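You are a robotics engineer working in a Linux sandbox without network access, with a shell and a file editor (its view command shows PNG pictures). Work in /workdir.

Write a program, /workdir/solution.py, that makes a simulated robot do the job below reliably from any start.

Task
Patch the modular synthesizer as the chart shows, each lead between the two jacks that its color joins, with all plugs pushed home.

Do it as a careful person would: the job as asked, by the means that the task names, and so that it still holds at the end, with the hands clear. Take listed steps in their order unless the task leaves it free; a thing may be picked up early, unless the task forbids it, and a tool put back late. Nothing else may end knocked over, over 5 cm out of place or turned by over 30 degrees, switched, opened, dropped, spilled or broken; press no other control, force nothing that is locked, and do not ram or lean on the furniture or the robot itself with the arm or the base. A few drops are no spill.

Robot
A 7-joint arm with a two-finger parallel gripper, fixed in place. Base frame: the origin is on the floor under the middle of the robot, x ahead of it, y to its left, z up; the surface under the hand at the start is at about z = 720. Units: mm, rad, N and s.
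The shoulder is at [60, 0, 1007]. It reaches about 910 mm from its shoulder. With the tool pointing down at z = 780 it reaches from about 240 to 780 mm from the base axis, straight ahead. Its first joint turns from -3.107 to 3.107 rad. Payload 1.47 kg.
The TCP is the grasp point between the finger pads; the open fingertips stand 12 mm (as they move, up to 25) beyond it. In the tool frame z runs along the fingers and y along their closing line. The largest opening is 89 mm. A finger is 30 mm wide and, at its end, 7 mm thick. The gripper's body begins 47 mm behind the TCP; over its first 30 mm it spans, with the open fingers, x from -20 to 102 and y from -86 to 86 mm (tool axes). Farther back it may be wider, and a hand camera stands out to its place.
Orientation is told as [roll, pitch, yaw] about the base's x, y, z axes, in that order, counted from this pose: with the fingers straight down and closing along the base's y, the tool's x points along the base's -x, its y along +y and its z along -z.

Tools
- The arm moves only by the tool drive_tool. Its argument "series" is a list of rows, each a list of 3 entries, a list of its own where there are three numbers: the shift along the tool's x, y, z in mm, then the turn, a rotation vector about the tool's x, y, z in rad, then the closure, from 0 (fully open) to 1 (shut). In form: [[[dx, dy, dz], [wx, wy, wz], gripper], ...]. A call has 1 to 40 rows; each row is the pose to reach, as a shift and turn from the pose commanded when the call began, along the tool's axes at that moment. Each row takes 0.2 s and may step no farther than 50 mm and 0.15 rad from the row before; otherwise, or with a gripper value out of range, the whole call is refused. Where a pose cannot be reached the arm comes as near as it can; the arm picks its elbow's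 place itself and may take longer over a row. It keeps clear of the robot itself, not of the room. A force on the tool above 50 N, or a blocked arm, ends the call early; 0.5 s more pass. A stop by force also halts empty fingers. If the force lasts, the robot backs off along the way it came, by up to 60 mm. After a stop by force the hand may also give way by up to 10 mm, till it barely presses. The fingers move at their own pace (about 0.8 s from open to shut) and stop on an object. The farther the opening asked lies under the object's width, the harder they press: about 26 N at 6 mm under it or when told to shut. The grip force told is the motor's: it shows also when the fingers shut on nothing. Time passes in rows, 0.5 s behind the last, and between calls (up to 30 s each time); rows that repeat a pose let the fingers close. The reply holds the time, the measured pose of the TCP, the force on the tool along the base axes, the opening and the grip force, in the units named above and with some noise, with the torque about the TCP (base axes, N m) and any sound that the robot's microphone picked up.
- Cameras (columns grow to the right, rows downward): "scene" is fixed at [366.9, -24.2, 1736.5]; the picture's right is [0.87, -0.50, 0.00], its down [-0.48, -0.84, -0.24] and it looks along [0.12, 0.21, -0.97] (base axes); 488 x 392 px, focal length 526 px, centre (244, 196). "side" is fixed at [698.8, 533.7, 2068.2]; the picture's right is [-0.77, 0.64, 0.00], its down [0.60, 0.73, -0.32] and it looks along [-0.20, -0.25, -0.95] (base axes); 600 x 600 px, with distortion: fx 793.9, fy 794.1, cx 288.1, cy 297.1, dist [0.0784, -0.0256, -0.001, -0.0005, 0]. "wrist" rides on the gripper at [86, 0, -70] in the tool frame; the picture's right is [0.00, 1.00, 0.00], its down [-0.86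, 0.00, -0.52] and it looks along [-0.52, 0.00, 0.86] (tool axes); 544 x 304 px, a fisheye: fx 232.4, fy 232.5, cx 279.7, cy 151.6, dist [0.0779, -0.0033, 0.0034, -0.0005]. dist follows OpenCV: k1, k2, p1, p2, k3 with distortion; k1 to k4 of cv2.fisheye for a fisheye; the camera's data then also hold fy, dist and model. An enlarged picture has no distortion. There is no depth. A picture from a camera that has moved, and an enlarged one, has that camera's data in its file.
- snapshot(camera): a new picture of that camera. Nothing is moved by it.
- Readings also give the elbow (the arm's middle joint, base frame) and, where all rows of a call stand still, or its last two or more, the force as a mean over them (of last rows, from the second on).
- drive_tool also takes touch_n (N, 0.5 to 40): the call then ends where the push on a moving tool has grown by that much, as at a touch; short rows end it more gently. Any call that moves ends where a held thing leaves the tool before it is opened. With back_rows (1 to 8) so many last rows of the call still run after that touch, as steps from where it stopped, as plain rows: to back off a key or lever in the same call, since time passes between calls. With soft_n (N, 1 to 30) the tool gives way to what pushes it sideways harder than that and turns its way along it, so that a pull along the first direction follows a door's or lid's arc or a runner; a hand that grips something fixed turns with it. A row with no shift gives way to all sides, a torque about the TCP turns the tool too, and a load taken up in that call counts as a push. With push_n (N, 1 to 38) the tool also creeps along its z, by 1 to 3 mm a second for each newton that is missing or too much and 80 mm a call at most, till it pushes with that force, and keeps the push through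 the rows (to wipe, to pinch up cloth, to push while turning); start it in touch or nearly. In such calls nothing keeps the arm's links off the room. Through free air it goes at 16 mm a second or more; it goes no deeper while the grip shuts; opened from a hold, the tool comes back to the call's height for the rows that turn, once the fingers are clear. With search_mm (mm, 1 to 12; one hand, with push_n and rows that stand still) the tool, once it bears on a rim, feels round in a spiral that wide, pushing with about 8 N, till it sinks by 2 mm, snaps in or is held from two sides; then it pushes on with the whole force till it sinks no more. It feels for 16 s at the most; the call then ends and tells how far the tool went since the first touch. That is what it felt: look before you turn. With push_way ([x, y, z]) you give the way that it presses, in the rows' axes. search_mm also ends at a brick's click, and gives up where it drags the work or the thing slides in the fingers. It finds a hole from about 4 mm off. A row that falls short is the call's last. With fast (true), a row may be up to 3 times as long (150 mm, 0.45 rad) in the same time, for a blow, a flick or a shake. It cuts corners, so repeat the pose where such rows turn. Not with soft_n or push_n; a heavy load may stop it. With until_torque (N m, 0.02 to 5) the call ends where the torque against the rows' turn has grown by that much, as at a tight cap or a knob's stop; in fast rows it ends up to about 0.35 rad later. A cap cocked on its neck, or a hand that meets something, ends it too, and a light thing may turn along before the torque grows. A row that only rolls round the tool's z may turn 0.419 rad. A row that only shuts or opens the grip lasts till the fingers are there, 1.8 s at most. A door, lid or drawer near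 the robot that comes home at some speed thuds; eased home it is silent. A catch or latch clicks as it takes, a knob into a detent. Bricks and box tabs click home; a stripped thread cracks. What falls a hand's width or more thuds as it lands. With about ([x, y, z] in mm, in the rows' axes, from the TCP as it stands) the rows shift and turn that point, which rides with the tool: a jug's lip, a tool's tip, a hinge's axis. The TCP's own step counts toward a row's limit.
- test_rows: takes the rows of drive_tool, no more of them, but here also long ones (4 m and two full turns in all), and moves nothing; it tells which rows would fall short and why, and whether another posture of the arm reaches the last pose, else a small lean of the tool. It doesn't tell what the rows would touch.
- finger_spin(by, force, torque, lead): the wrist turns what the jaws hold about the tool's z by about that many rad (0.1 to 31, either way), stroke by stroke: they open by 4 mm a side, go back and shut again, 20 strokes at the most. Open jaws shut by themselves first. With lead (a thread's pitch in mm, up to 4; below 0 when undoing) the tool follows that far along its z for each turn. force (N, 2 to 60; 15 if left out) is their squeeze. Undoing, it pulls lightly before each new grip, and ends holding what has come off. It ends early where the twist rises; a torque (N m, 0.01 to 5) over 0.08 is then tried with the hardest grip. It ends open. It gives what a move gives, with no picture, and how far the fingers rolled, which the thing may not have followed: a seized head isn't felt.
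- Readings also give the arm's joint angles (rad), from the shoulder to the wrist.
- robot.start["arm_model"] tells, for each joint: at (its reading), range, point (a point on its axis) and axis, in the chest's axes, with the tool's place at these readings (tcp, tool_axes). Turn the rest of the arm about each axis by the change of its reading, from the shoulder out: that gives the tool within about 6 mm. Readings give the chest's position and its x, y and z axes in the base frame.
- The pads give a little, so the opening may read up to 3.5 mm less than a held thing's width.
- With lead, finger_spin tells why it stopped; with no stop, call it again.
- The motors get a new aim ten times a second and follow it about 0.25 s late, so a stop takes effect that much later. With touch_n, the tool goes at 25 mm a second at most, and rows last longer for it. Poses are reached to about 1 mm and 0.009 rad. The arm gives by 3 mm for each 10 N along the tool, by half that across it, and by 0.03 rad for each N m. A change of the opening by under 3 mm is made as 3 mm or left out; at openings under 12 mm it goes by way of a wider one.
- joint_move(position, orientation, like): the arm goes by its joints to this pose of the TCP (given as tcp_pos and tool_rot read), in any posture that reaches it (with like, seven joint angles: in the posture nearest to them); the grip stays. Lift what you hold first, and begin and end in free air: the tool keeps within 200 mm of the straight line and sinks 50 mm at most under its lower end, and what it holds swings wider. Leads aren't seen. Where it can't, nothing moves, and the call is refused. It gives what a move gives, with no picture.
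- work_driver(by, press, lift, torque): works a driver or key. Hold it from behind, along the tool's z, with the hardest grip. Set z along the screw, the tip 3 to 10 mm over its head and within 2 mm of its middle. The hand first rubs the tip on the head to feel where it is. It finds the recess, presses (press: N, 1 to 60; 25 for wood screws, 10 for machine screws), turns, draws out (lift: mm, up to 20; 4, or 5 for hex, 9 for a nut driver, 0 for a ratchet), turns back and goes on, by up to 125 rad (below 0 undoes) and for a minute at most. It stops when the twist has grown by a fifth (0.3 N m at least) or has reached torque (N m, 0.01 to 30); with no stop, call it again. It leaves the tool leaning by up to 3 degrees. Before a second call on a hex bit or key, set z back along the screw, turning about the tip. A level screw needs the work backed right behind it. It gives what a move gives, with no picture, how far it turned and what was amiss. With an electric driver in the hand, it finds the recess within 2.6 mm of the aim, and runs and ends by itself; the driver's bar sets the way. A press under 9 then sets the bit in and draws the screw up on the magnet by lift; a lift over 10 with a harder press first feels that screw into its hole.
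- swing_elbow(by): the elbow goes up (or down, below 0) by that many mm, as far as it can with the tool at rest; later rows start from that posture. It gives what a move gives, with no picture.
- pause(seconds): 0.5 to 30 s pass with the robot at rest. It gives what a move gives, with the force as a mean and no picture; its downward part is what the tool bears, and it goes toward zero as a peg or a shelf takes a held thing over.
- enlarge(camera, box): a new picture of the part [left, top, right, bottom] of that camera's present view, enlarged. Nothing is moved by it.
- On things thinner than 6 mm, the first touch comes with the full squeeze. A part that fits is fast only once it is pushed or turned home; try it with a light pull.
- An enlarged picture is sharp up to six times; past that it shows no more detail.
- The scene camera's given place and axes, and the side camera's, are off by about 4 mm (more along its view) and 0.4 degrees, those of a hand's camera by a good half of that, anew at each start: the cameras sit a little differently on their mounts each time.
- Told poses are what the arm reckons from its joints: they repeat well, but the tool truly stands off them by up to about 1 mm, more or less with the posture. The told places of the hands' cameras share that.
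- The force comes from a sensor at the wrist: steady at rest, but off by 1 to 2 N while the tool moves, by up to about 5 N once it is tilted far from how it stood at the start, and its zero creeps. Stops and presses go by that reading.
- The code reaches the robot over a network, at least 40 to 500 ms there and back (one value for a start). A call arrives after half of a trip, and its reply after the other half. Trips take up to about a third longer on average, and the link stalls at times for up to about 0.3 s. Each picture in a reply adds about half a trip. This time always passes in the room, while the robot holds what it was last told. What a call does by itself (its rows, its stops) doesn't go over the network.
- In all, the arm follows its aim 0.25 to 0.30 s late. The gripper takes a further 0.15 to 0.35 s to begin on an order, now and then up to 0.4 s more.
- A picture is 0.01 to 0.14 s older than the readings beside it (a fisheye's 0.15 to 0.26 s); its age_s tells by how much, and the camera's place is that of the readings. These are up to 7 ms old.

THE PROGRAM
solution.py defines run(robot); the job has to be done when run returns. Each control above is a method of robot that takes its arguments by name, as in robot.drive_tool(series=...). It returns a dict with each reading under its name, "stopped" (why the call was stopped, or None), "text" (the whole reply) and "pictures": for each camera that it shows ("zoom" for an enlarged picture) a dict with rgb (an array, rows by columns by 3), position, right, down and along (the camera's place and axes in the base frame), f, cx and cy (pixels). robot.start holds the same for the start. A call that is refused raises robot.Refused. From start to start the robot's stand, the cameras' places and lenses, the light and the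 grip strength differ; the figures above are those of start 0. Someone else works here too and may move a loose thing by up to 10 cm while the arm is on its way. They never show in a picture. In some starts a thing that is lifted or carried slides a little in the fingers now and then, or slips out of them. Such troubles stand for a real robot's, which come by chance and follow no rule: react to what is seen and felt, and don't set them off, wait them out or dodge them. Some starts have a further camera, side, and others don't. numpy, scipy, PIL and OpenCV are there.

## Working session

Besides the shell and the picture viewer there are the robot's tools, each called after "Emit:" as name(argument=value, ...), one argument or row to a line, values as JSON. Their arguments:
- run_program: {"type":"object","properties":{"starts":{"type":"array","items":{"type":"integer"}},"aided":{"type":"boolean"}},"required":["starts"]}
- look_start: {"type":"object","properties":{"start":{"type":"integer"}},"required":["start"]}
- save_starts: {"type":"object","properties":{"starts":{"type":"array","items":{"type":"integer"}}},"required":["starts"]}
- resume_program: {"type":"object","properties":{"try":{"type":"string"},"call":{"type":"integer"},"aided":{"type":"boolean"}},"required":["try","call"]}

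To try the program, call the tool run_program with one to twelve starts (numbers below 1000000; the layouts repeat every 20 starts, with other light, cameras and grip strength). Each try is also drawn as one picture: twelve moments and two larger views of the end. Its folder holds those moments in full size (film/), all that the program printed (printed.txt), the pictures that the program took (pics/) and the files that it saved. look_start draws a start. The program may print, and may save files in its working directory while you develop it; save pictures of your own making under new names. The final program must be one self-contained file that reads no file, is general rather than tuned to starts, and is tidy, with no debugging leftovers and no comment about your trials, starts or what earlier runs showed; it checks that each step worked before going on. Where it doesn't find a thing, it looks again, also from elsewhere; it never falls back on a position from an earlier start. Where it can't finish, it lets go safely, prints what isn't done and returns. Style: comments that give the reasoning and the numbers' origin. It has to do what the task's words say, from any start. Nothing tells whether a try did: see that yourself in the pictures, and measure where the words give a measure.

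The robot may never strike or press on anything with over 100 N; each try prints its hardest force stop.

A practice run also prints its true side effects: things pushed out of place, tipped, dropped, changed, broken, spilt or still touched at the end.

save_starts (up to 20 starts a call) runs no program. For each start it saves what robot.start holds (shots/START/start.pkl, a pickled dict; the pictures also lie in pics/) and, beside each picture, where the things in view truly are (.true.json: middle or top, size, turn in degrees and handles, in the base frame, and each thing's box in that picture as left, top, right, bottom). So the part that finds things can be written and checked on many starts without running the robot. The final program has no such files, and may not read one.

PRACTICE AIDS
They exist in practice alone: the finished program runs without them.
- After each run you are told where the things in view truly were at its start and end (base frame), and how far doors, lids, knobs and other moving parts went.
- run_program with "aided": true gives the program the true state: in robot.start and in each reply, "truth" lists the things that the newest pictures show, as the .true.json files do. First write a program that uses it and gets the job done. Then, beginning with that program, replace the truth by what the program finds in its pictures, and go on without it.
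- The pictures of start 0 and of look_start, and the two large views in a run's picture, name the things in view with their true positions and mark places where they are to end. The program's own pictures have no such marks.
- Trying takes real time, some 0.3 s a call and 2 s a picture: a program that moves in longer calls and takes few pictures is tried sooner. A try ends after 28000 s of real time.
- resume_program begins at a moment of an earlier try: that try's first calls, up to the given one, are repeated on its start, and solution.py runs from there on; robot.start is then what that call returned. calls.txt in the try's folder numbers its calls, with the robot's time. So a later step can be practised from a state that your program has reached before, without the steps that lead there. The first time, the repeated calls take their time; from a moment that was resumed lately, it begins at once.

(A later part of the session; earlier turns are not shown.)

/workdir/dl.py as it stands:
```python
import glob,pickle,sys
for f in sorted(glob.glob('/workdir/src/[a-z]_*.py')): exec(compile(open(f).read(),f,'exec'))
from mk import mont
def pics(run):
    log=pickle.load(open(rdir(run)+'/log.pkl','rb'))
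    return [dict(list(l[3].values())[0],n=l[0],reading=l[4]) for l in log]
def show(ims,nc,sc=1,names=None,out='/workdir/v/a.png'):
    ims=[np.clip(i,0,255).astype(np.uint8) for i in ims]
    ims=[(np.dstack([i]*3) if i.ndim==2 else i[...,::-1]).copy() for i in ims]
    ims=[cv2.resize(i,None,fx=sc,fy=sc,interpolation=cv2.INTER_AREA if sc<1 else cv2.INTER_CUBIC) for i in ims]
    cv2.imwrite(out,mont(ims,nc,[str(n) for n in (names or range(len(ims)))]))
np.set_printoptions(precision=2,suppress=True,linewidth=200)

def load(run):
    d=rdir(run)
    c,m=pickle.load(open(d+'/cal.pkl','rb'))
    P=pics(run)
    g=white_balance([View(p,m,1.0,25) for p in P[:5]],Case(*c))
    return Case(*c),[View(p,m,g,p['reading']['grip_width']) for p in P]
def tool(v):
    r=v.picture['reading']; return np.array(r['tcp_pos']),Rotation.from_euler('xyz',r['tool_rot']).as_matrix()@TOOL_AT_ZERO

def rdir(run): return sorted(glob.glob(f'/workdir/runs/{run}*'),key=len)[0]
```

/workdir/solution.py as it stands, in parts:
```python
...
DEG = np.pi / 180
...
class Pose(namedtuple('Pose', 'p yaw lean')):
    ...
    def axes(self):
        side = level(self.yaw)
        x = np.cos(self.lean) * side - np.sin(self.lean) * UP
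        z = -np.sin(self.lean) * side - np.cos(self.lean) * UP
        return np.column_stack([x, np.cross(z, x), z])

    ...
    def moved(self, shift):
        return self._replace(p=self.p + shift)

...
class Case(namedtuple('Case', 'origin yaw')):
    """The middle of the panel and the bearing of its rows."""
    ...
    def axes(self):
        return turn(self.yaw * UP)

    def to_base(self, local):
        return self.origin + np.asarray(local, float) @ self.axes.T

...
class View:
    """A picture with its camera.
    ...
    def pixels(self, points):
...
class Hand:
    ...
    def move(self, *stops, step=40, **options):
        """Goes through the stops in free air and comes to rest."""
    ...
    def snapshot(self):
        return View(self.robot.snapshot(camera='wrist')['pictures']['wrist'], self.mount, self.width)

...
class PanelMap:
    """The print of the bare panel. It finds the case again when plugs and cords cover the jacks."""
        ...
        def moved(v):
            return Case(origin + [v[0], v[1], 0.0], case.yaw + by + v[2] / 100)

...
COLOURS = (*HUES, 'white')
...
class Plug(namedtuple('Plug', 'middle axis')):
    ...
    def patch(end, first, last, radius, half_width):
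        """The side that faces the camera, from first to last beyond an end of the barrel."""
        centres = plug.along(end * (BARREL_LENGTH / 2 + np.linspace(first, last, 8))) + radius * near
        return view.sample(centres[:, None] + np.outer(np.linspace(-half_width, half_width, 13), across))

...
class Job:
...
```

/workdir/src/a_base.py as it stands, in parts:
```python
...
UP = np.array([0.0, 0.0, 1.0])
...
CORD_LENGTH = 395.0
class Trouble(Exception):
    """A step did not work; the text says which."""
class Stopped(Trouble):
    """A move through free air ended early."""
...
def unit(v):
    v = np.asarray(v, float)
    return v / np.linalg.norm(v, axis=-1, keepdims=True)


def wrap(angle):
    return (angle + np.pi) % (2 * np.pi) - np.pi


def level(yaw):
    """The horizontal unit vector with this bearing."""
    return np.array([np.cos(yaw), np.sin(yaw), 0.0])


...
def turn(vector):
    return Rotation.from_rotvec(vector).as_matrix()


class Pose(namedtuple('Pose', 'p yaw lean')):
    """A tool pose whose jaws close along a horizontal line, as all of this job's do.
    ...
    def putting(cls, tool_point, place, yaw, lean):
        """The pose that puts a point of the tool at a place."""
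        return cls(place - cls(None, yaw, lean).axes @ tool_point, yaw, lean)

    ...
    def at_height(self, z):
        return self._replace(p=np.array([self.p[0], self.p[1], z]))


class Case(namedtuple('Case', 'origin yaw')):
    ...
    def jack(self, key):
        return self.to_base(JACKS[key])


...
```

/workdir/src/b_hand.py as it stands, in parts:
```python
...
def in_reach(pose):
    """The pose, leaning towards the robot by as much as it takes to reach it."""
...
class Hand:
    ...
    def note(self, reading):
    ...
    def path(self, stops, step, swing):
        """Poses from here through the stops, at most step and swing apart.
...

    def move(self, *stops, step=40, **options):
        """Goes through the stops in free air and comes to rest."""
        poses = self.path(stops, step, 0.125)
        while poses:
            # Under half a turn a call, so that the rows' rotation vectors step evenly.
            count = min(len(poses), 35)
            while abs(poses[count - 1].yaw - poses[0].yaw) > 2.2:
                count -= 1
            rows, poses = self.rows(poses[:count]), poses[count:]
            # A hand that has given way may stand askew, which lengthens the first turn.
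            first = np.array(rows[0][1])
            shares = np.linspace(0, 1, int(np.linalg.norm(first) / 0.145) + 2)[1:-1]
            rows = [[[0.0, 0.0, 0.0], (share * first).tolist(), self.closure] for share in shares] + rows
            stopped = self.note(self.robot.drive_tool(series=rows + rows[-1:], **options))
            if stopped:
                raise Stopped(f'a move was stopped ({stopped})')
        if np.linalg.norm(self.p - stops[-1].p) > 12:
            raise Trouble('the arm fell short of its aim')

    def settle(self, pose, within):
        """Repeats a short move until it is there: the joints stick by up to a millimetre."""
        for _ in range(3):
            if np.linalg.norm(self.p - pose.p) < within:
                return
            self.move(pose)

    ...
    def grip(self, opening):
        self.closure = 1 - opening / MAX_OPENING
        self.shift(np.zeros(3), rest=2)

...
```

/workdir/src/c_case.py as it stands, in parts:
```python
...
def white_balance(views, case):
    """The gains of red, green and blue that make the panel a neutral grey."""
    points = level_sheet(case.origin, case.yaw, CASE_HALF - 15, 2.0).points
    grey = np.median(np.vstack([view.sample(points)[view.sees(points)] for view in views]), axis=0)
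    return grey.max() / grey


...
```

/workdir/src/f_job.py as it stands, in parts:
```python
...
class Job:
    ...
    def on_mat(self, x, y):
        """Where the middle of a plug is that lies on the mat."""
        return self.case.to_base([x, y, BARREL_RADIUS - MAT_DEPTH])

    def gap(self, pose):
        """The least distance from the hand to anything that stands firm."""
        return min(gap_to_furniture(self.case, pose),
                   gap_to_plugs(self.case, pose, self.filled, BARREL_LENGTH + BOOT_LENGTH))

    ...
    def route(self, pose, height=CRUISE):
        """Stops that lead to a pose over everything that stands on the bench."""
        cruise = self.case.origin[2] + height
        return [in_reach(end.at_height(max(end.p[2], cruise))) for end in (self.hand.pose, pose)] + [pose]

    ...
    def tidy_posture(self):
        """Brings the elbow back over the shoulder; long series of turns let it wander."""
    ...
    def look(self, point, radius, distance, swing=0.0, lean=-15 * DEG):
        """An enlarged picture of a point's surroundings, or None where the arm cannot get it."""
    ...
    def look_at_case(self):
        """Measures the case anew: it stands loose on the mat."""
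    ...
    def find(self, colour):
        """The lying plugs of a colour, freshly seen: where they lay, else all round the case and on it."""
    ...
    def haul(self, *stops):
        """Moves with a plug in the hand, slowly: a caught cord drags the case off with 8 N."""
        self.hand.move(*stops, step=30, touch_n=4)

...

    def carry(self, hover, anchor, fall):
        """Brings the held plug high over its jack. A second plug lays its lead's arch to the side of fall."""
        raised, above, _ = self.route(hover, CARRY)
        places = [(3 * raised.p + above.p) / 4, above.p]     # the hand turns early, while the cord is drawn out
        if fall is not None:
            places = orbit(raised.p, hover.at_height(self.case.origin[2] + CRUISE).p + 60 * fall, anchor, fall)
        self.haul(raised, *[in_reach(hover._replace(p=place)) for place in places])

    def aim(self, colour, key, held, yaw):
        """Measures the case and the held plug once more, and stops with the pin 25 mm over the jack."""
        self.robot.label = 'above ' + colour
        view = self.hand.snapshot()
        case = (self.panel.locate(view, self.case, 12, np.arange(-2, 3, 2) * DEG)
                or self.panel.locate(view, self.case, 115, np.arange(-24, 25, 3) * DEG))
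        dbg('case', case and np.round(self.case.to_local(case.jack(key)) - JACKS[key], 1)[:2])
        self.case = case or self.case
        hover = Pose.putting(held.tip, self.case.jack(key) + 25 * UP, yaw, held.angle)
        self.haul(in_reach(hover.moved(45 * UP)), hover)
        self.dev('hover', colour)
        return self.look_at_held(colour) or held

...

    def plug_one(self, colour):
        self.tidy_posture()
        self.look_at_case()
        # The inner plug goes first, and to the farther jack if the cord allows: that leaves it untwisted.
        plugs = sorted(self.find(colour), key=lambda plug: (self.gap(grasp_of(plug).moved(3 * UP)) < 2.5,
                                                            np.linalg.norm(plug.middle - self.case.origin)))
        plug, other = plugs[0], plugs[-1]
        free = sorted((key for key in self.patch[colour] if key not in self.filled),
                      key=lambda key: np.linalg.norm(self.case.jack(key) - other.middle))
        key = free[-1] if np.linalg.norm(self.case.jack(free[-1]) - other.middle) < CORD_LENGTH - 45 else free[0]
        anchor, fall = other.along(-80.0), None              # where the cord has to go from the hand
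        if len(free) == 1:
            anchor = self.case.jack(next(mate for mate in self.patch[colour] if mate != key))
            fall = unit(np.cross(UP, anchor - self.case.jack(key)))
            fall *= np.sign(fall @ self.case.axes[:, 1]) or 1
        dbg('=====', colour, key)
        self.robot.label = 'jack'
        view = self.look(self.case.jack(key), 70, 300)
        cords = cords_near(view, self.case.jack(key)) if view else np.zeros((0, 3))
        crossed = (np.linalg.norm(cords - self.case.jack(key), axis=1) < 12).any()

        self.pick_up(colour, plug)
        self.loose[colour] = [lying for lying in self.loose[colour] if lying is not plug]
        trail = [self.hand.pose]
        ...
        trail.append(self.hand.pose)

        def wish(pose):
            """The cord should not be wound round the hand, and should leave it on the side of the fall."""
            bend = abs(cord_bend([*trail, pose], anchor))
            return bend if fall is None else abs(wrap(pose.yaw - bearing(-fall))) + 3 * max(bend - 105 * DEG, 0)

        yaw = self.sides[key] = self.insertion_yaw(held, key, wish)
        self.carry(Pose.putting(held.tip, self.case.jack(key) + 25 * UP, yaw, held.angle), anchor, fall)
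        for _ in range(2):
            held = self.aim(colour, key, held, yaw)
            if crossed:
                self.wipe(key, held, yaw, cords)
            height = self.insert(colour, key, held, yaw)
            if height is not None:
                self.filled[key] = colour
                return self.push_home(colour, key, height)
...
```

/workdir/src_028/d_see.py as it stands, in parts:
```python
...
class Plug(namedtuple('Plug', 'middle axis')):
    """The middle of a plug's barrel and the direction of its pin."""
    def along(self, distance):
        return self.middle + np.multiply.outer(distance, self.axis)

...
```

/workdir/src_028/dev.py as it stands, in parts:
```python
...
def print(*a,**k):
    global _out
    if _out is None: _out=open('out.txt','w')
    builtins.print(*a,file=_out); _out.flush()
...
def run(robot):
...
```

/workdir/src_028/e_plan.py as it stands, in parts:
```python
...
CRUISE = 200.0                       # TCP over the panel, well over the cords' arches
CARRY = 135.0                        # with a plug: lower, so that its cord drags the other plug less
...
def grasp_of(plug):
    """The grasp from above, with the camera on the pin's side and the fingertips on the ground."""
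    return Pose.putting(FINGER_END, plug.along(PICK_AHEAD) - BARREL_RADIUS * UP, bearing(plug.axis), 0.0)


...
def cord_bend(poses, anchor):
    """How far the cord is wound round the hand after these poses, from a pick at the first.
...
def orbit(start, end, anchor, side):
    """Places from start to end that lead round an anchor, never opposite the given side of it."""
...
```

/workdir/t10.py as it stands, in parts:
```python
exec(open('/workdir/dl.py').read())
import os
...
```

```bash
cd /workdir && cat > hx.py <<'EOF'

def restore(robot, rname, filled):
    """dev: rebuild the job from an earlier run"""
    st=robot.pause(seconds=0.5)
    robot.start=dict(st,pictures=robot.snapshot(camera='wrist')['pictures'])
    job=Job(robot); robot.job=job
    d='/workdir/runs/'+rname
    c,m=pickle.load(open(d+'/cal.pkl','rb')); job.case=Case(*c); job.hand.mount=m
    log=pickle.load(open(d+'/log.pkl','rb'))
    P=[list(l[3].values())[0] for l in log[:5]]
    job.hand.gains=white_balance([View(p,m,1.0,25) for p in P],job.case)
    job.panel=PanelMap([View(p,m,job.hand.gains,25) for p in P],job.case)
    robot.log[:]=log[:5]
    job.patch={'red':[(0,1),(1,1)],'yellow':[(0,0),(2,1)],'green':[(1,0),(3,1)],'blue':[(2,0),(4,0)],'white':[(3,0),(4,1)]}
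    for c in COLOURS:
        for k in job.patch[c]:
            if c in filled or k in filled: job.filled[k]=c; job.home.add(k); job.sides[k]=job.case.yaw-100*DEG
    if abs(job.hand.width-14)<2: job.hand.closure=1
    return job
def outside(job,label,point=None):
    """dev: enlarged pictures from the fixed cameras"""
    for cam in ('scene','side'):
        try:
            if cam not in outside.c: outside.c[cam]=View(job.robot._r.snapshot(camera=cam)['pictures'][cam])
        except Exception: continue
        v=outside.c[cam]; pt=job.case.to_base([0,0,40]) if point is None else point
        u=v.pixels(pt); h=v.focal[0]*230/np.linalg.norm(pt-v.position); size=np.array(v.rgb.shape[1::-1])
        u=np.clip(u,h,size-h); job.robot.label=label+' '+cam
        job.robot.enlarge(camera=cam,box=[int(x) for x in np.r_[u-h,u+h]])
outside.c={}
def queue():
    L=open('/workdir/queue.txt').read().splitlines()
    open('/workdir/queue.txt','w').write('\n'.join(L[1:]+L[:1])+'\n')
    print('VARIANT',L[0]); return eval(L[0])
EOF
cat > e1.py <<'EOF'
def body(robot):
    job=restore(robot,'028_start24',['red',(2,1)])
    outside(job,'stop',job.case.to_base([80,40,40]))
    job.hand.snapshot()
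    print(job.hand.force)
    p=job.hand.pose
    job.hand.move(p.moved(-30*job.case.axes[:,0]),step=10); robot.pause(seconds=1)
    job.hand.move(p.moved(-60*job.case.axes[:,0]),step=10); robot.pause(seconds=1)
    outside(job,'on',job.case.to_base([80,40,40]))
EOF
cat b.sh; echo 'cat src/[a-z]_*.py src/dev.py hx.py e1.py > solution.py' > b.sh; ./b.sh
cat > pv.py <<'EOF'
# pv.py run(s) labels... : montage of labelled pictures
import sys
exec(open('/workdir/dl.py').read())
runs=sys.argv[1].split(','); keys=sys.argv[2].split(','); size=int(sys.argv[3]); nc=int(sys.argv[4])
ims=[];nm=[]
for r in runs:
    for i,p in enumerate(pics(r)):
        l=p['reading']['label']
        if i>4 and any(k in l or k==str(i) for k in keys):
            im=p['rgb']; h,w=im.shape[:2]
            if w>h*1.2: im=im[:,(w-h)//2:(w+h)//2]
            ims.append(cv2.resize(im,(size,size),interpolation=cv2.INTER_AREA)); nm.append(f"{r.replace('_start',':')} {i} {l}")
show(ims,nc,names=nm)
EOF
```

```text
#!/bin/bash
# b.sh [experiment]: dev build
cd /workdir; cat src/[a-z]_*.py src/dev.py ${1:-e1.py} > solution.py; python3 -m py_compile solution.py
```

Emit:
resume_program(
  try="028_start24",
  call=207,
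)

```text
start 24: the program ran to its end; ended at 444 s after 13 calls; force stops 0; side effects: ps yellow lead b is still touched; ps yellow lead is still touched; picture: runs/029_start24/film.png
truly, at the start (base frame, mm): red patch lead middle [338.0, 522.0, 732.0]; red patch plug middle [225.0, 441.0, 737.0], turned -45.0 degrees; red patch plug middle [257.0, 409.0, 737.0], turned -45.0 degrees; yellow patch lead middle [805.0, 55.0, 732.0]; yellow patch plug middle [692.0, -26.0, 737.0], turned -45.0 degrees; yellow patch plug middle [724.0, -58.0, 737.0], turned -45.0 degrees; green patch lead middle [406.0, 455.0, 732.0]; green patch plug middle [292.0, 374.0, 737.0], turned -45.0 degrees; green patch plug middle [324.0, 342.0, 737.0], turned -45.0 degrees; blue patch lead middle [737.0, 122.0, 732.0]; blue patch plug middle [625.0, 41.0, 737.0], turned -45.0 degrees; blue patch plug middle [656.0, 10.0, 737.0], turned -45.0 degrees; white patch lead middle [486.0, 156.0, 732.0]; white patch plug middle [373.0, 237.0, 737.0], turned -145.0 degrees; white patch plug middle [405.0, 269.0, 737.0], turned 62.0 degrees; modular synthesizer case middle [559.0, 276.0, 759.0], turned -45.0 degrees
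truly, at the end (base frame, mm): red patch lead middle [525.0, 404.0, 800.0]; red patch plug middle [485.0, 366.0, 786.0], turned -129.0 degrees; red patch plug middle [526.0, 325.0, 786.0], turned -84.0 degrees; yellow patch lead middle [669.0, 324.0, 895.0]; yellow patch plug middle [567.0, 284.0, 786.0], turned -52.0 degrees; yellow patch plug middle [689.0, 335.0, 947.0], turned 21.0 degrees; green patch lead middle [406.0, 455.0, 732.0]; green patch plug middle [292.0, 374.0, 737.0], turned -45.0 degrees; green patch plug middle [324.0, 342.0, 737.0], turned -45.0 degrees; blue patch lead middle [738.0, 122.0, 732.0]; blue patch plug middle [625.0, 41.0, 737.0], turned -46.0 degrees; blue patch plug middle [657.0, 9.0, 737.0], turned -45.0 degrees; white patch lead middle [486.0, 156.0, 732.0]; white patch plug middle [373.0, 237.0, 737.0], turned 159.0 degrees; white patch plug middle [405.0, 269.0, 737.0], turned 136.0 degrees; patch chart middle [730.0, 447.0, 853.0], turned -45.0 degrees
```

```bash
cd /workdir && printf '#!/bin/bash\n# b.sh: dev build\ncd /workdir; cat src/[a-z]_*.py src/dev.py hx.py e1.py > solution.py; python3 -m py_compile solution.py\n' > b.sh; cut -c1-160 runs/029_start24/out.txt; sed -n '/#19[89] /,/#222 /p' runs/028_start24/out.txt | cut -c1-150 | grep -v INSPECT; python3 pv.py 029_start24 scene,side 480 4
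```

```text
   #1 restore n=0 {'seconds': 0.5} t=435.7 p=[728.1 285.5 958.9] F=[0.6 0.2 2.1] w=13.7 q=[ 0.4  0.7 -0.2  1.2  0.6  1.   2. ]  
   #2 snapshot pic0 body
   #3 enlarge pic5 body
   #4 enlarge pic6 body
   #5 snapshot pic7 body
[0.56 0.19 2.13]
   #6 move n=4  t=438.7 p=[ 81.5 128.1 179. ] F=[0.3 0.2 2.4] w=13.7 q=[ 0.5  0.6 -0.2  1.3  0.6  0.9  2.1]  
   #7 body n=0 {'seconds': 1} t=440.4 p=[ 81.7 128.2 178.8] F=[0.5 0.1 2.1] w=13.7 q=[ 0.5  0.6 -0.2  1.3  0.6  0.9  2.1]  
   #8 move n=5  t=442.0 p=[ 51.5 128.  179.2] F=[0.5 0.3 2. ] w=13.7 q=[ 0.5  0.6 -0.2  1.4  0.6  0.9  2.1]  
   #9 body n=0 {'seconds': 1} t=443.6 p=[ 51.6 128.  179.2] F=[0.4 0.  2.1] w=13.7 q=[ 0.5  0.6 -0.2  1.4  0.6  0.9  2.1]  
   #10 enlarge pic8 body
   #11 enlarge pic9 body
   #198 shift n=7 {'touch_n': 25} t=410.8 p=[167.3 -53.6  27.6] F=[-4.5 -0.4  9.9] w=13.9 q=[ 0.5  0.5 -0.3  1.9 -0.3  0.6  1.3]  
   #199 shift n=16 {'touch_n': 25} t=414.7 p=[177.8 -50.7   4.8] F=[ 2.7 -0.4 12.1] w=13.7 q=[ 0.5  0.6 -0.3  1.9 -0.3  0.5  1.3]  
miss [-4.   4.3  5.4] [  6.2  -1.6 -10.6]
   #200 shift n=4  t=416.1 p=[178.8 -55.2  -5.6] F=[ 2.7 -4.3  5. ] w=13.7 q=[ 0.5  0.6 -0.3  1.9 -0.3  0.5  1.3]  
miss [-1.4 -0.2 -4.8] [ 6.4  1.1 -3. ]
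   #201 shift n=2  t=417.2 p=[178.4 -55.1  -6.1] F=[ 5.2 -4.3  3.1] w=13.7 q=[ 0.5  0.6 -0.3  1.9 -0.3  0.5  1.3]  
miss [-0.9 -0.1 -5.1] [ 7.4 -0.7 -0.6]
   #202 shift n=2  t=418.2 p=[177.6 -55.3  -7. ] F=[ 5.1 -4.1  3.1] w=13.7 q=[ 0.5  0.6 -0.3  1.9 -0.3  0.5  1.3]  
   #203 shift n=2  t=419.3 p=[180.  -55.6  -8.4] F=[-0.1  0.  -1.7] w=13.7 q=[ 0.5  0.6 -0.3  1.9 -0.3  0.5  1.3]  
   #204 shift n=4  t=420.8 p=[164.6 -55.4  33.5] F=[-0.2  0.2 -1.2] w=13.7 q=[ 0.6  0.5 -0.3  1.9 -0.3  0.6  1.3]  
   #205 enlarge pic37 look_at_held
seen (0.1,13.6) 21.6
   #206 test None
yaw -70
   #207 move n=35 {'touch_n': 4} t=434.5 p=[111.8 126.8 179.8] F=[0.2 0.3 1.9] w=13.7 q=[ 0.4  0.7 -0.2  1.2  0.6  1.   2. ]  stopped in row 21: the f
Trying again: a move was stopped (stopped in row 21: the force on the tool changed by as much as was asked; the commanded pose now lies on the row's l
   #208 shift n=3 {'touch_n': 12} t=436.8 p=[112.2 126.6 214. ] F=[0.  0.6 1.7] w=13.7 q=[ 0.4  0.7 -0.2  1.2  0.6  1.   2.1]  
   #209 move n=17 {'touch_n': 4} t=446.9 p=[257.6 -32.  159.4] F=[-0.6  0.1 -1.3] w=13.7 q=[ 0.4  0.8 -0.3  1.1  0.   1.3  1.6]  stopped in row 9: the
a move was stopped (stopped in row 9: the force on the tool changed by as much as was asked; the commanded pose now lies on the row's line, as far alo
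   #210 shift n=3  t=448.6 p=[257.7 -32.  159.5] F=[-0.6  0.2 -1.1] w=25.2 q=[ 0.4  0.8 -0.3  1.1  0.   1.3  1.6] thud 
   #211 move n=6  t=450.5 p=[257.6 -32.2 199.9] F=[-1.3  0.4 -3.2] w=25.2 q=[ 0.6  0.9 -0.6  0.9 -0.4  1.5  1.7]  
   #212 tidy_posture n=0  t=453.3 p=[  -0.8 -119.9  219.7] F=[-0.3  0.3  0. ] w=25.2 q=[ 0.5 -0.1 -0.1  2.  -0.   1.2  0. ]  
   #213 test None
   #214 move n=6  t=455.3 p=[-17.3 -72.3 250.9] F=[0.4 0.2 0.6] w=25.2 q=[ 0.6 -0.1 -0.1  2.1 -0.   0.9  0. ]  
   #215 enlarge pic38 look
case moved [-0.7 -0.2] -0.0
   #216 test None
   #217 move n=20  t=460.9 p=[ 13.5 -90.8 227.5] F=[ 0.2 -0.1  1.6] w=25.2 q=[ 0.4 -0.1 -0.1  2.   0.3  1.1  1.8]  
   #218 move n=6  t=462.7 p=[ 20.3 -95.  222.6] F=[0.5 0.1 1.8] w=25.2 q=[ 0.4 -0.2 -0.1  2.3  0.4  0.8  2.2]  
   #219 enlarge pic39 look
   #220 test None
   #221 move n=12  t=466.1 p=[ 81.7 -35.6 222.4] F=[-0.3  0.5  1.8] w=25.2 q=[ 0.2  0.4 -0.1  1.4  0.4  1.5  1.2]  
   #222 enlarge pic40 look
```

View /workdir/v/a.png

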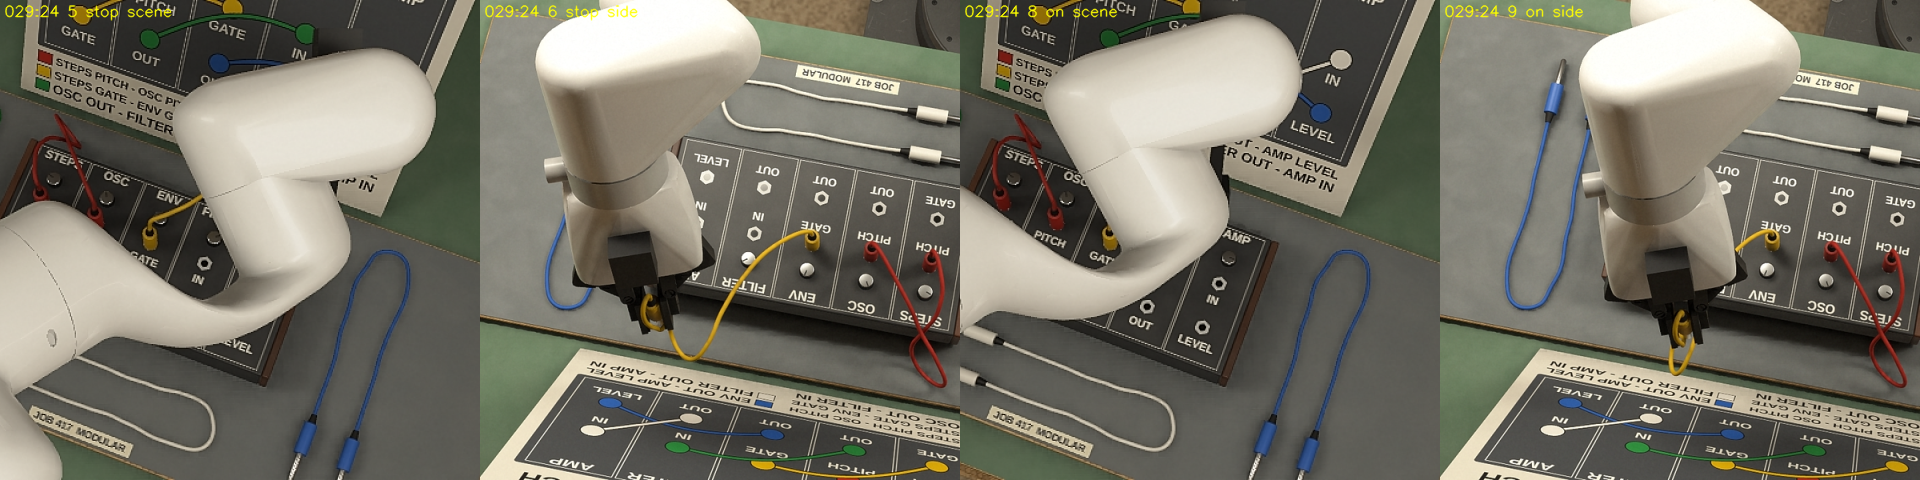

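```bash
cd /workdir && python3 - <<'EOF'
p='src/b_hand.py'; s=open(p).read()
i=s.index('    def move(self'); j=s.index('    def settle(self')
s=s[:i]+'''    def move(self, *stops, step=40, insist=False, **options):
        """Goes through the stops in free air and comes to rest.

        With insist it goes on after a stop by force, unless it is stopped again at once: the
        sensor's zero shifts by up to 5 N as the hand tilts.
        """
        poses, width, stalled = self.path(stops, step, 0.125), self.width, np.inf
        while poses:
            # Under half a turn a call, so that the rows' rotation vectors step evenly.
            count = min(len(poses), 35)
            while abs(poses[count - 1].yaw - poses[0].yaw) > 2.2:
                count -= 1
            rows = self.rows(poses[:count])
            # A hand that has given way may stand askew, which lengthens the first turn.
            first = np.array(rows[0][1])
            shares = np.linspace(0, 1, int(np.linalg.norm(first) / 0.145) + 2)[1:-1]
            rows = [[[0.0, 0.0, 0.0], (share * first).tolist(), self.closure] for share in shares] + rows
            stopped = self.note(self.robot.drive_tool(series=rows + rows[-1:], **options))
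            if not stopped:
                poses = poses[count:]
                continue
            if not insist or abs(self.width - width) > 2 or np.linalg.norm(self.p - stalled) < 20:
                raise Stopped(f"a move was {stopped.split(';')[0]}")
            stalled = self.p
            nearest = np.argmin([np.linalg.norm(pose.p - self.p) + 100 * np.linalg.norm(pose.axes - self.axes)
                                 for pose in poses[:count]])
            poses = self.path(poses[nearest + 1:] or poses[-1:], step + 1, 0.13)
        if np.linalg.norm(self.p - stops[-1].p) > 12:
            raise Trouble('the arm fell short of its aim')

'''+s[j:]
open(p,'w').write(s)

p='src/f_job.py'; s=open(p).read()
s=s.replace("self.hand.move(*stops, step=30, touch_n=4)","self.hand.move(*stops, step=30, insist=True, touch_n=4)")
i=s.index('    def carry(self'); j=s.index('    def aim(self')
s=s[:i]+'''    def way_to(self, hover, anchor, fall):
        """Stops that bring the held plug high over its jack. A second plug lays its lead's arch towards fall."""
        raised, above, _ = self.route(hover, CARRY)
        places = [(3 * raised.p + above.p) / 4, above.p]
        if fall is not None:
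            places = orbit(raised.p, hover.at_height(self.case.origin[2] + CRUISE).p + 60 * fall, anchor, fall)
        # The hand turns along the way, and has done so by the last stop but one.
        end = self.hand.path([hover], np.inf, np.inf)[-1]
        shares = np.minimum(np.arange(1, len(places) + 1) / (len(places) - 1), 1)
        return [raised] + [in_reach(Pose(place, raised.yaw + share * (end.yaw - raised.yaw),
                                         raised.lean + share * (end.lean - raised.lean)))
                           for place, share in zip(places, shares)]

'''+s[j:]
i=s.index('    def plug_one(self'); j=s.index("        anchor, fall = other.along(-80.0)")
s=s[:i]+'''    def choose(self, colour):
        """The plug to take, the one that stays lying (or the same again) and the jack."""
        # The inner plug goes first, and to the farther jack if the cord allows: that leaves it untwisted.
        plugs = sorted(self.find(colour), key=lambda plug: (self.gap(grasp_of(plug).moved(3 * UP)) < 2.5,
                                                            np.linalg.norm(plug.middle - self.case.origin)))
        plug, other = plugs[0], plugs[-1]
        free = sorted((key for key in self.patch[colour] if key not in self.filled),
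                      key=lambda key: np.linalg.norm(self.case.jack(key) - other.middle))
        key = free[-1] if np.linalg.norm(self.case.jack(free[-1]) - other.middle) < CORD_LENGTH - 45 else free[0]
        return plug, other, key

    def fall_side(self, key, mate):
        fall = unit(np.cross(UP, self.case.jack(mate) - self.case.jack(key)))
        return fall * (np.sign(fall @ self.case.axes[:, 1]) or 1)

    def plug_one(self, colour):
        self.tidy_posture()
        self.look_at_case()
        plug, other, key = self.choose(colour)
        mate = next(mate for mate in self.patch[colour] if mate != key)
'''+s[j:]
s=s.replace('''        if len(free) == 1:
            anchor = self.case.jack(next(mate for mate in self.patch[colour] if mate != key))
            fall = unit(np.cross(UP, anchor - self.case.jack(key)))
            fall *= np.sign(fall @ self.case.axes[:, 1]) or 1
''','''        if mate in self.filled:
            anchor, fall = self.case.jack(mate), self.fall_side(key, mate)
''')
s=s.replace("bend = abs(cord_bend([*trail, pose], anchor))","bend = abs(cord_bend([*trail, *self.way_to(pose, anchor, fall), pose], anchor))")
s=s.replace("self.carry(Pose.putting(held.tip, self.case.jack(key) + 25 * UP, yaw, held.angle), anchor, fall)","self.haul(*self.way_to(Pose.putting(held.tip, self.case.jack(key) + 25 * UP, yaw, held.angle), anchor, fall))")
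open(p,'w').write(s)
EOF
cat > e1.py <<'EOF'
_choose,_yaw,_way,_fall=Job.choose,Job.insertion_yaw,Job.way_to,Job.fall_side
def body(robot):
    v=queue(); colour=v.get('colour','white')
    job=restore(robot,v['run'],v.get('filled',['red','yellow','green']))
    def choose(self,colour):
        plug,other,key=_choose(self,colour)
        if not any(k in self.filled for k in self.patch[colour]):
            if v.get('outer'): plug,other=other,plug
            key=v.get('first',key)
        return plug,other,key
    def yaw(self,held,key,wish):
        n=sum(k in self.filled for k in self.patch[colour]); w=v.get('yaws',(None,None))[n]
        return _yaw(self,held,key,wish if w is None else lambda p:abs(wrap(p.yaw-self.case.yaw-w*DEG)))
    def fall(self,key,mate):
        return level(self.case.yaw+v['fall']*DEG) if 'fall' in v else _fall(self,key,mate)
    def way(self,hover,anchor,fall):
        if fall is None or 'way' not in v: return _way(self,hover,anchor,fall)
        raised=self.route(hover,CARRY)[0]; end=self.hand.path([hover],np.inf,np.inf)[-1]
        mid=(anchor+hover.p)/2; mid[2]=anchor[2]
        return [raised]+[in_reach(Pose(mid+f*fall+z*UP,raised.yaw+sh*(end.yaw-raised.yaw),end.lean)) for f,z,sh in v['way']]
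    Job.choose,Job.insertion_yaw,Job.way_to,Job.fall_side=choose,yaw,way,fall
    job.loose[colour]=[Plug(job.on_mat(*{'white':(-94,-135),'yellow':(330,-109)}[colour]),UP)]
    for _ in range(2):
        try: job.plug_one(colour)
        except Trouble as t: print('Trying',t); break
    job.hand.grip(25); job.tidy_posture(); job.look_at_case()
    robot.label='end'; job.look(job.case.to_base([40 if colour=='white' else -40,-12,20]),160,300,150*DEG,35*DEG)
EOF
./b.sh; for s in 20 28 29; do grep -n -B14 -m1 '===== white' runs/028_start$s/out.txt | grep -e tidy | cut -c1-80; grep -n -B14 -m1 '===== yellow' runs/028_start$s/out.txt | grep -e tidy | cut -c1-80; done
cat > queue.txt <<'EOF'
dict(run='028_start20',outer=1,first=(3,0))
dict(run='028_start20',first=(3,0))
dict(run='028_start20',way=[(0,290,.5),(60,280,1),(130,170,1)])
dict(run='028_start20',yaws=(180,180),fall=-30,way=[(0,200,1),(90,180,1)])
EOF
```

```text
424-   #322 tidy_posture n=0  t=681.1 p=[   0.3 -119.8  220.2] F=[-0.5  0.2  0. 
164-   #129 tidy_posture n=0  t=254.4 p=[  -0.1 -120.   219.9] F=[-0.3  0.2 -0.3
429-   #328 tidy_posture n=0  t=680.7 p=[   0.3 -119.9  219.8] F=[ 0.  -0.1  0.3
165-   #130 tidy_posture n=0  t=253.8 p=[   0.  -119.9  219.6] F=[-0.1  0.2  0. 
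428-   #323 tidy_posture n=0  t=739.6 p=[   0.1 -120.3  219.9] F=[0.6 0.  0.6] w
168-   #131 tidy_posture n=0  t=281.7 p=[  -0.1 -119.9  220.1] F=[-0.2  0.   0.4
```

Emit:
resume_program(
  try="028_start20",
  call=322,
)

```text
start 20: the program ran to its end; ended at 814 s after 72 calls; force stops 0; side effects: none; picture: runs/030_start20/film.png
truly, at the start (base frame, mm): red patch lead middle [268.0, 522.0, 732.0]; red patch plug middle [155.0, 441.0, 737.0], turned -45.0 degrees; red patch plug middle [186.0, 409.0, 737.0], turned -45.0 degrees; yellow patch lead middle [734.0, 55.0, 732.0]; yellow patch plug middle [621.0, -26.0, 737.0], turned -45.0 degrees; yellow patch plug middle [653.0, -58.0, 737.0], turned -45.0 degrees; green patch lead middle [335.0, 455.0, 732.0]; green patch plug middle [222.0, 374.0, 737.0], turned -45.0 degrees; green patch plug middle [254.0, 342.0, 737.0], turned -45.0 degrees; blue patch lead middle [667.0, 122.0, 732.0]; blue patch plug middle [554.0, 41.0, 737.0], turned -45.0 degrees; blue patch plug middle [586.0, 10.0, 737.0], turned -45.0 degrees; white patch lead middle [415.0, 156.0, 732.0]; white patch plug middle [302.0, 237.0, 737.0], turned -145.0 degrees; white patch plug middle [334.0, 269.0, 737.0], turned 62.0 degrees; modular synthesizer case middle [488.0, 276.0, 759.0], turned -45.0 degrees
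truly, at the end (base frame, mm): red patch lead middle [440.0, 415.0, 799.0]; red patch plug middle [415.0, 366.0, 786.0], turned -120.0 degrees; red patch plug middle [456.0, 326.0, 786.0], turned -75.0 degrees; yellow patch lead middle [470.0, 370.0, 821.0]; yellow patch plug middle [497.0, 284.0, 786.0], turned -50.0 degrees; yellow patch plug middle [381.0, 333.0, 786.0], turned 21.0 degrees; green patch lead middle [486.0, 349.0, 828.0]; green patch plug middle [422.0, 291.0, 786.0], turned -40.0 degrees; green patch plug middle [538.0, 243.0, 786.0], turned -84.0 degrees; blue patch lead middle [667.0, 122.0, 732.0]; blue patch plug middle [554.0, 41.0, 737.0], turned -45.0 degrees; blue patch plug middle [586.0, 10.0, 737.0], turned -45.0 degrees; white patch lead middle [451.0, 157.0, 774.0]; white patch plug middle [503.0, 209.0, 786.0], turned 147.0 degrees; white patch plug middle [339.0, 276.0, 737.0], turned -132.0 degrees; modular synthesizer case middle [488.0, 276.0, 759.0], turned -45.0 degrees
```

Emit:
resume_program(
  try="028_start20",
  call=322,
)

```text
start 20: the program ran to its end; ended at 906 s after 107 calls; force stops 0; side effects: none; picture: runs/031_start20/film.png
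truly, at the start (base frame, mm): red patch lead middle [268.0, 522.0, 732.0]; red patch plug middle [155.0, 441.0, 737.0], turned -45.0 degrees; red patch plug middle [186.0, 409.0, 737.0], turned -45.0 degrees; yellow patch lead middle [734.0, 55.0, 732.0]; yellow patch plug middle [621.0, -26.0, 737.0], turned -45.0 degrees; yellow patch plug middle [653.0, -58.0, 737.0], turned -45.0 degrees; green patch lead middle [335.0, 455.0, 732.0]; green patch plug middle [222.0, 374.0, 737.0], turned -45.0 degrees; green patch plug middle [254.0, 342.0, 737.0], turned -45.0 degrees; blue patch lead middle [667.0, 122.0, 732.0]; blue patch plug middle [554.0, 41.0, 737.0], turned -45.0 degrees; blue patch plug middle [586.0, 10.0, 737.0], turned -45.0 degrees; white patch lead middle [415.0, 156.0, 732.0]; white patch plug middle [302.0, 237.0, 737.0], turned -145.0 degrees; white patch plug middle [334.0, 269.0, 737.0], turned 62.0 degrees; modular synthesizer case middle [488.0, 276.0, 759.0], turned -45.0 degrees
truly, at the end (base frame, mm): red patch lead middle [440.0, 415.0, 799.0]; red patch plug middle [415.0, 366.0, 786.0], turned -120.0 degrees; red patch plug middle [456.0, 326.0, 786.0], turned -75.0 degrees; yellow patch lead middle [470.0, 370.0, 821.0]; yellow patch plug middle [497.0, 284.0, 786.0], turned -49.0 degrees; yellow patch plug middle [381.0, 333.0, 786.0], turned 21.0 degrees; green patch lead middle [486.0, 349.0, 828.0]; green patch plug middle [422.0, 291.0, 786.0], turned -40.0 degrees; green patch plug middle [538.0, 243.0, 786.0], turned -84.0 degrees; blue patch lead middle [667.0, 122.0, 732.0]; blue patch plug middle [554.0, 41.0, 737.0], turned -45.0 degrees; blue patch plug middle [586.0, 10.0, 737.0], turned -45.0 degrees; white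 patch lead middle [471.0, 212.0, 821.0]; white patch plug middle [578.0, 202.0, 786.0], turned -156.0 degrees; white patch plug middle [504.0, 209.0, 786.0], turned -145.0 degrees; modular synthesizer case middle [488.0, 276.0, 759.0], turned -45.0 degrees
```

Emit:
resume_program(
  try="028_start20",
  call=322,
)

```text
start 20: the program ran to its end; ended at 916 s after 107 calls; force stops 0; side effects: none; picture: runs/032_start20/film.png
truly, at the start (base frame, mm): red patch lead middle [268.0, 522.0, 732.0]; red patch plug middle [155.0, 441.0, 737.0], turned -45.0 degrees; red patch plug middle [186.0, 409.0, 737.0], turned -45.0 degrees; yellow patch lead middle [734.0, 55.0, 732.0]; yellow patch plug middle [621.0, -26.0, 737.0], turned -45.0 degrees; yellow patch plug middle [653.0, -58.0, 737.0], turned -45.0 degrees; green patch lead middle [335.0, 455.0, 732.0]; green patch plug middle [222.0, 374.0, 737.0], turned -45.0 degrees; green patch plug middle [254.0, 342.0, 737.0], turned -45.0 degrees; blue patch lead middle [667.0, 122.0, 732.0]; blue patch plug middle [554.0, 41.0, 737.0], turned -45.0 degrees; blue patch plug middle [586.0, 10.0, 737.0], turned -45.0 degrees; white patch lead middle [415.0, 156.0, 732.0]; white patch plug middle [302.0, 237.0, 737.0], turned -145.0 degrees; white patch plug middle [334.0, 269.0, 737.0], turned 62.0 degrees; modular synthesizer case middle [488.0, 276.0, 759.0], turned -45.0 degrees
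truly, at the end (base frame, mm): red patch lead middle [440.0, 415.0, 799.0]; red patch plug middle [415.0, 367.0, 786.0], turned -120.0 degrees; red patch plug middle [456.0, 326.0, 786.0], turned -75.0 degrees; yellow patch lead middle [470.0, 370.0, 821.0]; yellow patch plug middle [497.0, 285.0, 786.0], turned -49.0 degrees; yellow patch plug middle [381.0, 333.0, 786.0], turned 21.0 degrees; green patch lead middle [486.0, 349.0, 828.0]; green patch plug middle [422.0, 291.0, 786.0], turned -40.0 degrees; green patch plug middle [538.0, 243.0, 786.0], turned -84.0 degrees; blue patch lead middle [667.0, 122.0, 732.0]; blue patch plug middle [554.0, 41.0, 737.0], turned -45.0 degrees; blue patch plug middle [586.0, 10.0, 737.0], turned -45.0 degrees; white patch lead middle [498.0, 197.0, 801.0]; white patch plug middle [504.0, 209.0, 786.0], turned 158.0 degrees; white patch plug middle [579.0, 202.0, 786.0], turned 136.0 degrees; modular synthesizer case middle [488.0, 276.0, 759.0], turned -45.0 degrees
```

Emit:
resume_program(
  try="028_start20",
  call=322,
)

```text
start 20: the program ran to its end; ended at 907 s after 103 calls; force stops 0; side effects: none; picture: runs/033_start20/film.png
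truly, at the start (base frame, mm): red patch lead middle [268.0, 522.0, 732.0]; red patch plug middle [155.0, 441.0, 737.0], turned -45.0 degrees; red patch plug middle [186.0, 409.0, 737.0], turned -45.0 degrees; yellow patch lead middle [734.0, 55.0, 732.0]; yellow patch plug middle [621.0, -26.0, 737.0], turned -45.0 degrees; yellow patch plug middle [653.0, -58.0, 737.0], turned -45.0 degrees; green patch lead middle [335.0, 455.0, 732.0]; green patch plug middle [222.0, 374.0, 737.0], turned -45.0 degrees; green patch plug middle [254.0, 342.0, 737.0], turned -45.0 degrees; blue patch lead middle [667.0, 122.0, 732.0]; blue patch plug middle [554.0, 41.0, 737.0], turned -45.0 degrees; blue patch plug middle [586.0, 10.0, 737.0], turned -45.0 degrees; white patch lead middle [415.0, 156.0, 732.0]; white patch plug middle [302.0, 237.0, 737.0], turned -145.0 degrees; white patch plug middle [334.0, 269.0, 737.0], turned 62.0 degrees; modular synthesizer case middle [488.0, 276.0, 759.0], turned -45.0 degrees
truly, at the end (base frame, mm): red patch lead middle [440.0, 415.0, 799.0]; red patch plug middle [415.0, 366.0, 786.0], turned -120.0 degrees; red patch plug middle [456.0, 326.0, 786.0], turned -75.0 degrees; yellow patch lead middle [470.0, 370.0, 821.0]; yellow patch plug middle [497.0, 284.0, 786.0], turned -49.0 degrees; yellow patch plug middle [381.0, 333.0, 786.0], turned 21.0 degrees; green patch lead middle [486.0, 349.0, 828.0]; green patch plug middle [422.0, 291.0, 786.0], turned -40.0 degrees; green patch plug middle [538.0, 243.0, 786.0], turned -84.0 degrees; blue patch lead middle [667.0, 122.0, 732.0]; blue patch plug middle [554.0, 41.0, 737.0], turned -45.0 degrees; blue patch plug middle [586.0, 10.0, 737.0], turned -45.0 degrees; white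 patch lead middle [546.0, 144.0, 798.0]; white patch plug middle [503.0, 209.0, 786.0], turned 145.0 degrees; white patch plug middle [579.0, 202.0, 786.0], turned -36.0 degrees; modular synthesizer case middle [488.0, 276.0, 759.0], turned -45.0 degrees
```

```bash
cd /workdir && for r in 030 031 032 033; do grep -E '^(VARIANT|Trying|=====|yaw|WIPE|RELEAN|HOOKED|push|seen)' runs/${r}_start20/out.txt | tr '\n' '|' | cut -c1-600; echo; done; python3 pv.py 030_start20,031_start20,032_start20,033_start20 'jack,overview,end' 300 6
```

```text
VARIANT dict(run='028_start20',outer=1,first=(3,0))|===== white (3, 0)|seen (-0.2,12.4) 28.5|yaw 20|seen (-0.5,12.1) 29.4|push 8 13.0 |push 22 1.2 snap|===== white (4, 1)|Trying the white plug lies too near the case|

VARIANT dict(run='028_start20',first=(3,0))|===== white (3, 0)|seen (-0.2,12.5) 26.4|yaw 90|seen (-0.2,12.5) 28.1|push 8 9.4 |push 22 -2.2 snap|===== white (4, 1)|seen (-0.2,12.5) 29.7|yaw -50|seen (-0.4,12.5) 31.7|push 8 12.3 |push 22 1.1 snap|

VARIANT dict(run='028_start20',way=[(0,290,.5),(60,280,1),(130,170,1)])|===== white (4, 1)|seen (-0.4,12.5) 28.0|yaw 10|seen (-0.6,12.2) 28.7|push 8 13.3 |push 22 0.9 snap|===== white (3, 0)|seen (0.0,12.5) 25.0|yaw -130|seen (-0.2,12.6) 25.7|push 8 11.7 |push 22 0.0 snap|

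VARIANT dict(run='028_start20',yaws=(180,180),fall=-30,way=[(0,200,1),(90,180,1)])|===== white (4, 1)|seen (-0.2,12.4) 26.2|yaw -160|seen (-0.3,12.3) 27.9|push 8 9.6 |push 22 -2.4 snap|===== white (3, 0)|seen (-0.2,12.4) 29.8|yaw -160|seen (-0.3,12.3) 31.0|push 8 10.8 |push 22 -0.3 snap|
```

View /workdir/v/a.png

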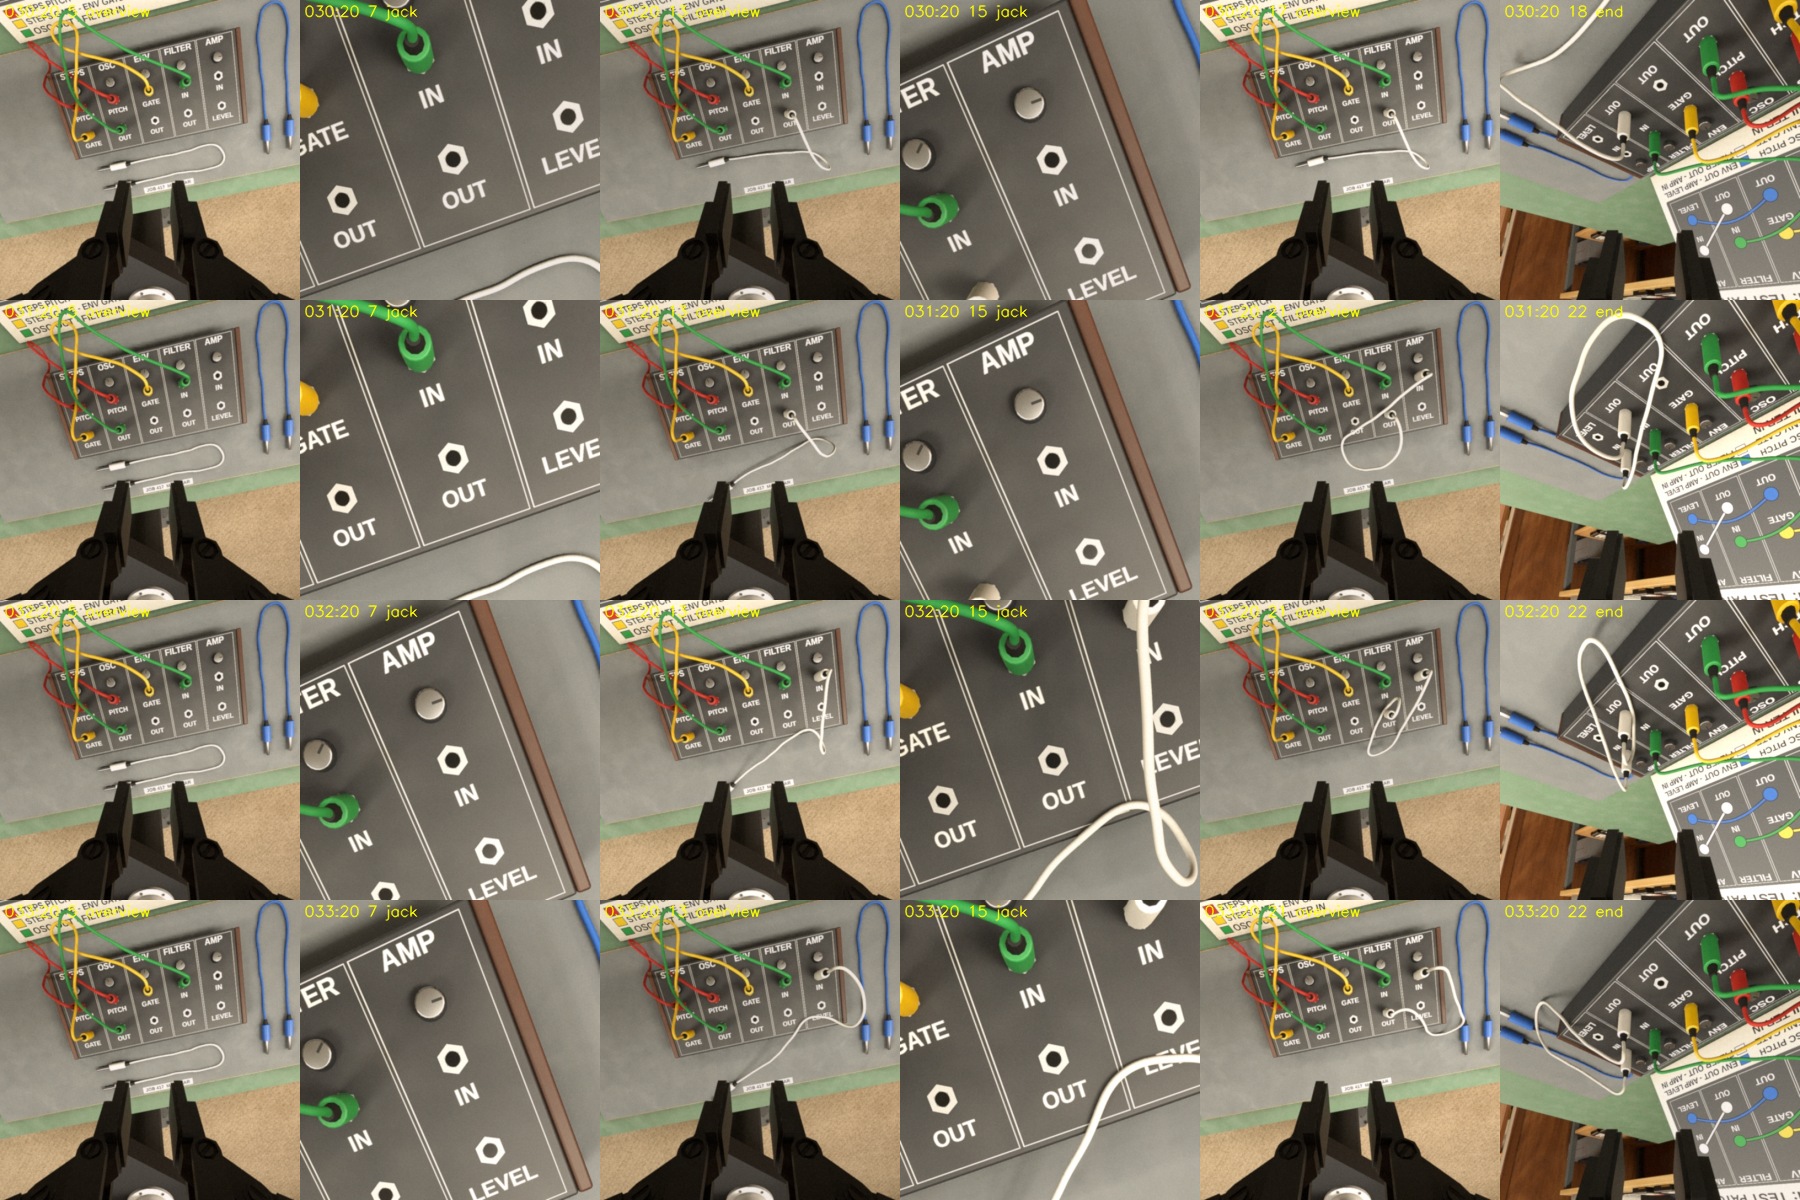

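```bash
cd /workdir && grep -E '^(=====|yaw|seen)' runs/028_start20/out.txt | tr '\n' '|' | cut -c1-1000; cat > queue.txt <<'EOF'
dict(run='028_start20',first=(3,0),yaws=(-10,-90))
dict(run='028_start20',yaws=(230,-50))
dict(run='028_start20',colour='yellow',filled=['red'])
EOF
```

```text
===== red (1, 1)|seen (0.1,12.6) 25.7|yaw -110|seen (-0.4,12.8) 26.5|===== red (0, 1)|seen (-0.3,12.7) 28.2|yaw -100|seen (-0.9,12.7) 29.4|===== yellow (2, 1)|seen (0.3,12.4) 26.6|yaw -90|seen (-0.0,12.9) 27.3|===== yellow (0, 0)|seen (-0.3,12.1) 23.8|yaw -70|seen (-0.6,12.4) 23.7|===== green (3, 1)|seen (0.3,12.9) 26.4|yaw -120|seen (-0.3,12.8) 27.5|===== green (1, 0)|seen (0.2,12.6) 23.6|yaw -110|seen (-0.3,12.7) 24.3|===== white (4, 1)|seen (-0.6,12.0) 25.2|yaw 10|seen (-1.0,11.9) 26.6|===== white (3, 0)|seen (0.4,12.7) 26.5|yaw -130|seen (-0.0,12.8) 28.0|===== blue (2, 0)|seen (-0.2,12.1) 22.5|yaw -90|seen (-0.5,12.1) 21.8|===== blue (4, 0)|seen (0.5,12.5) 24.2|yaw -90|seen (0.1,13.0) 24.6|
```

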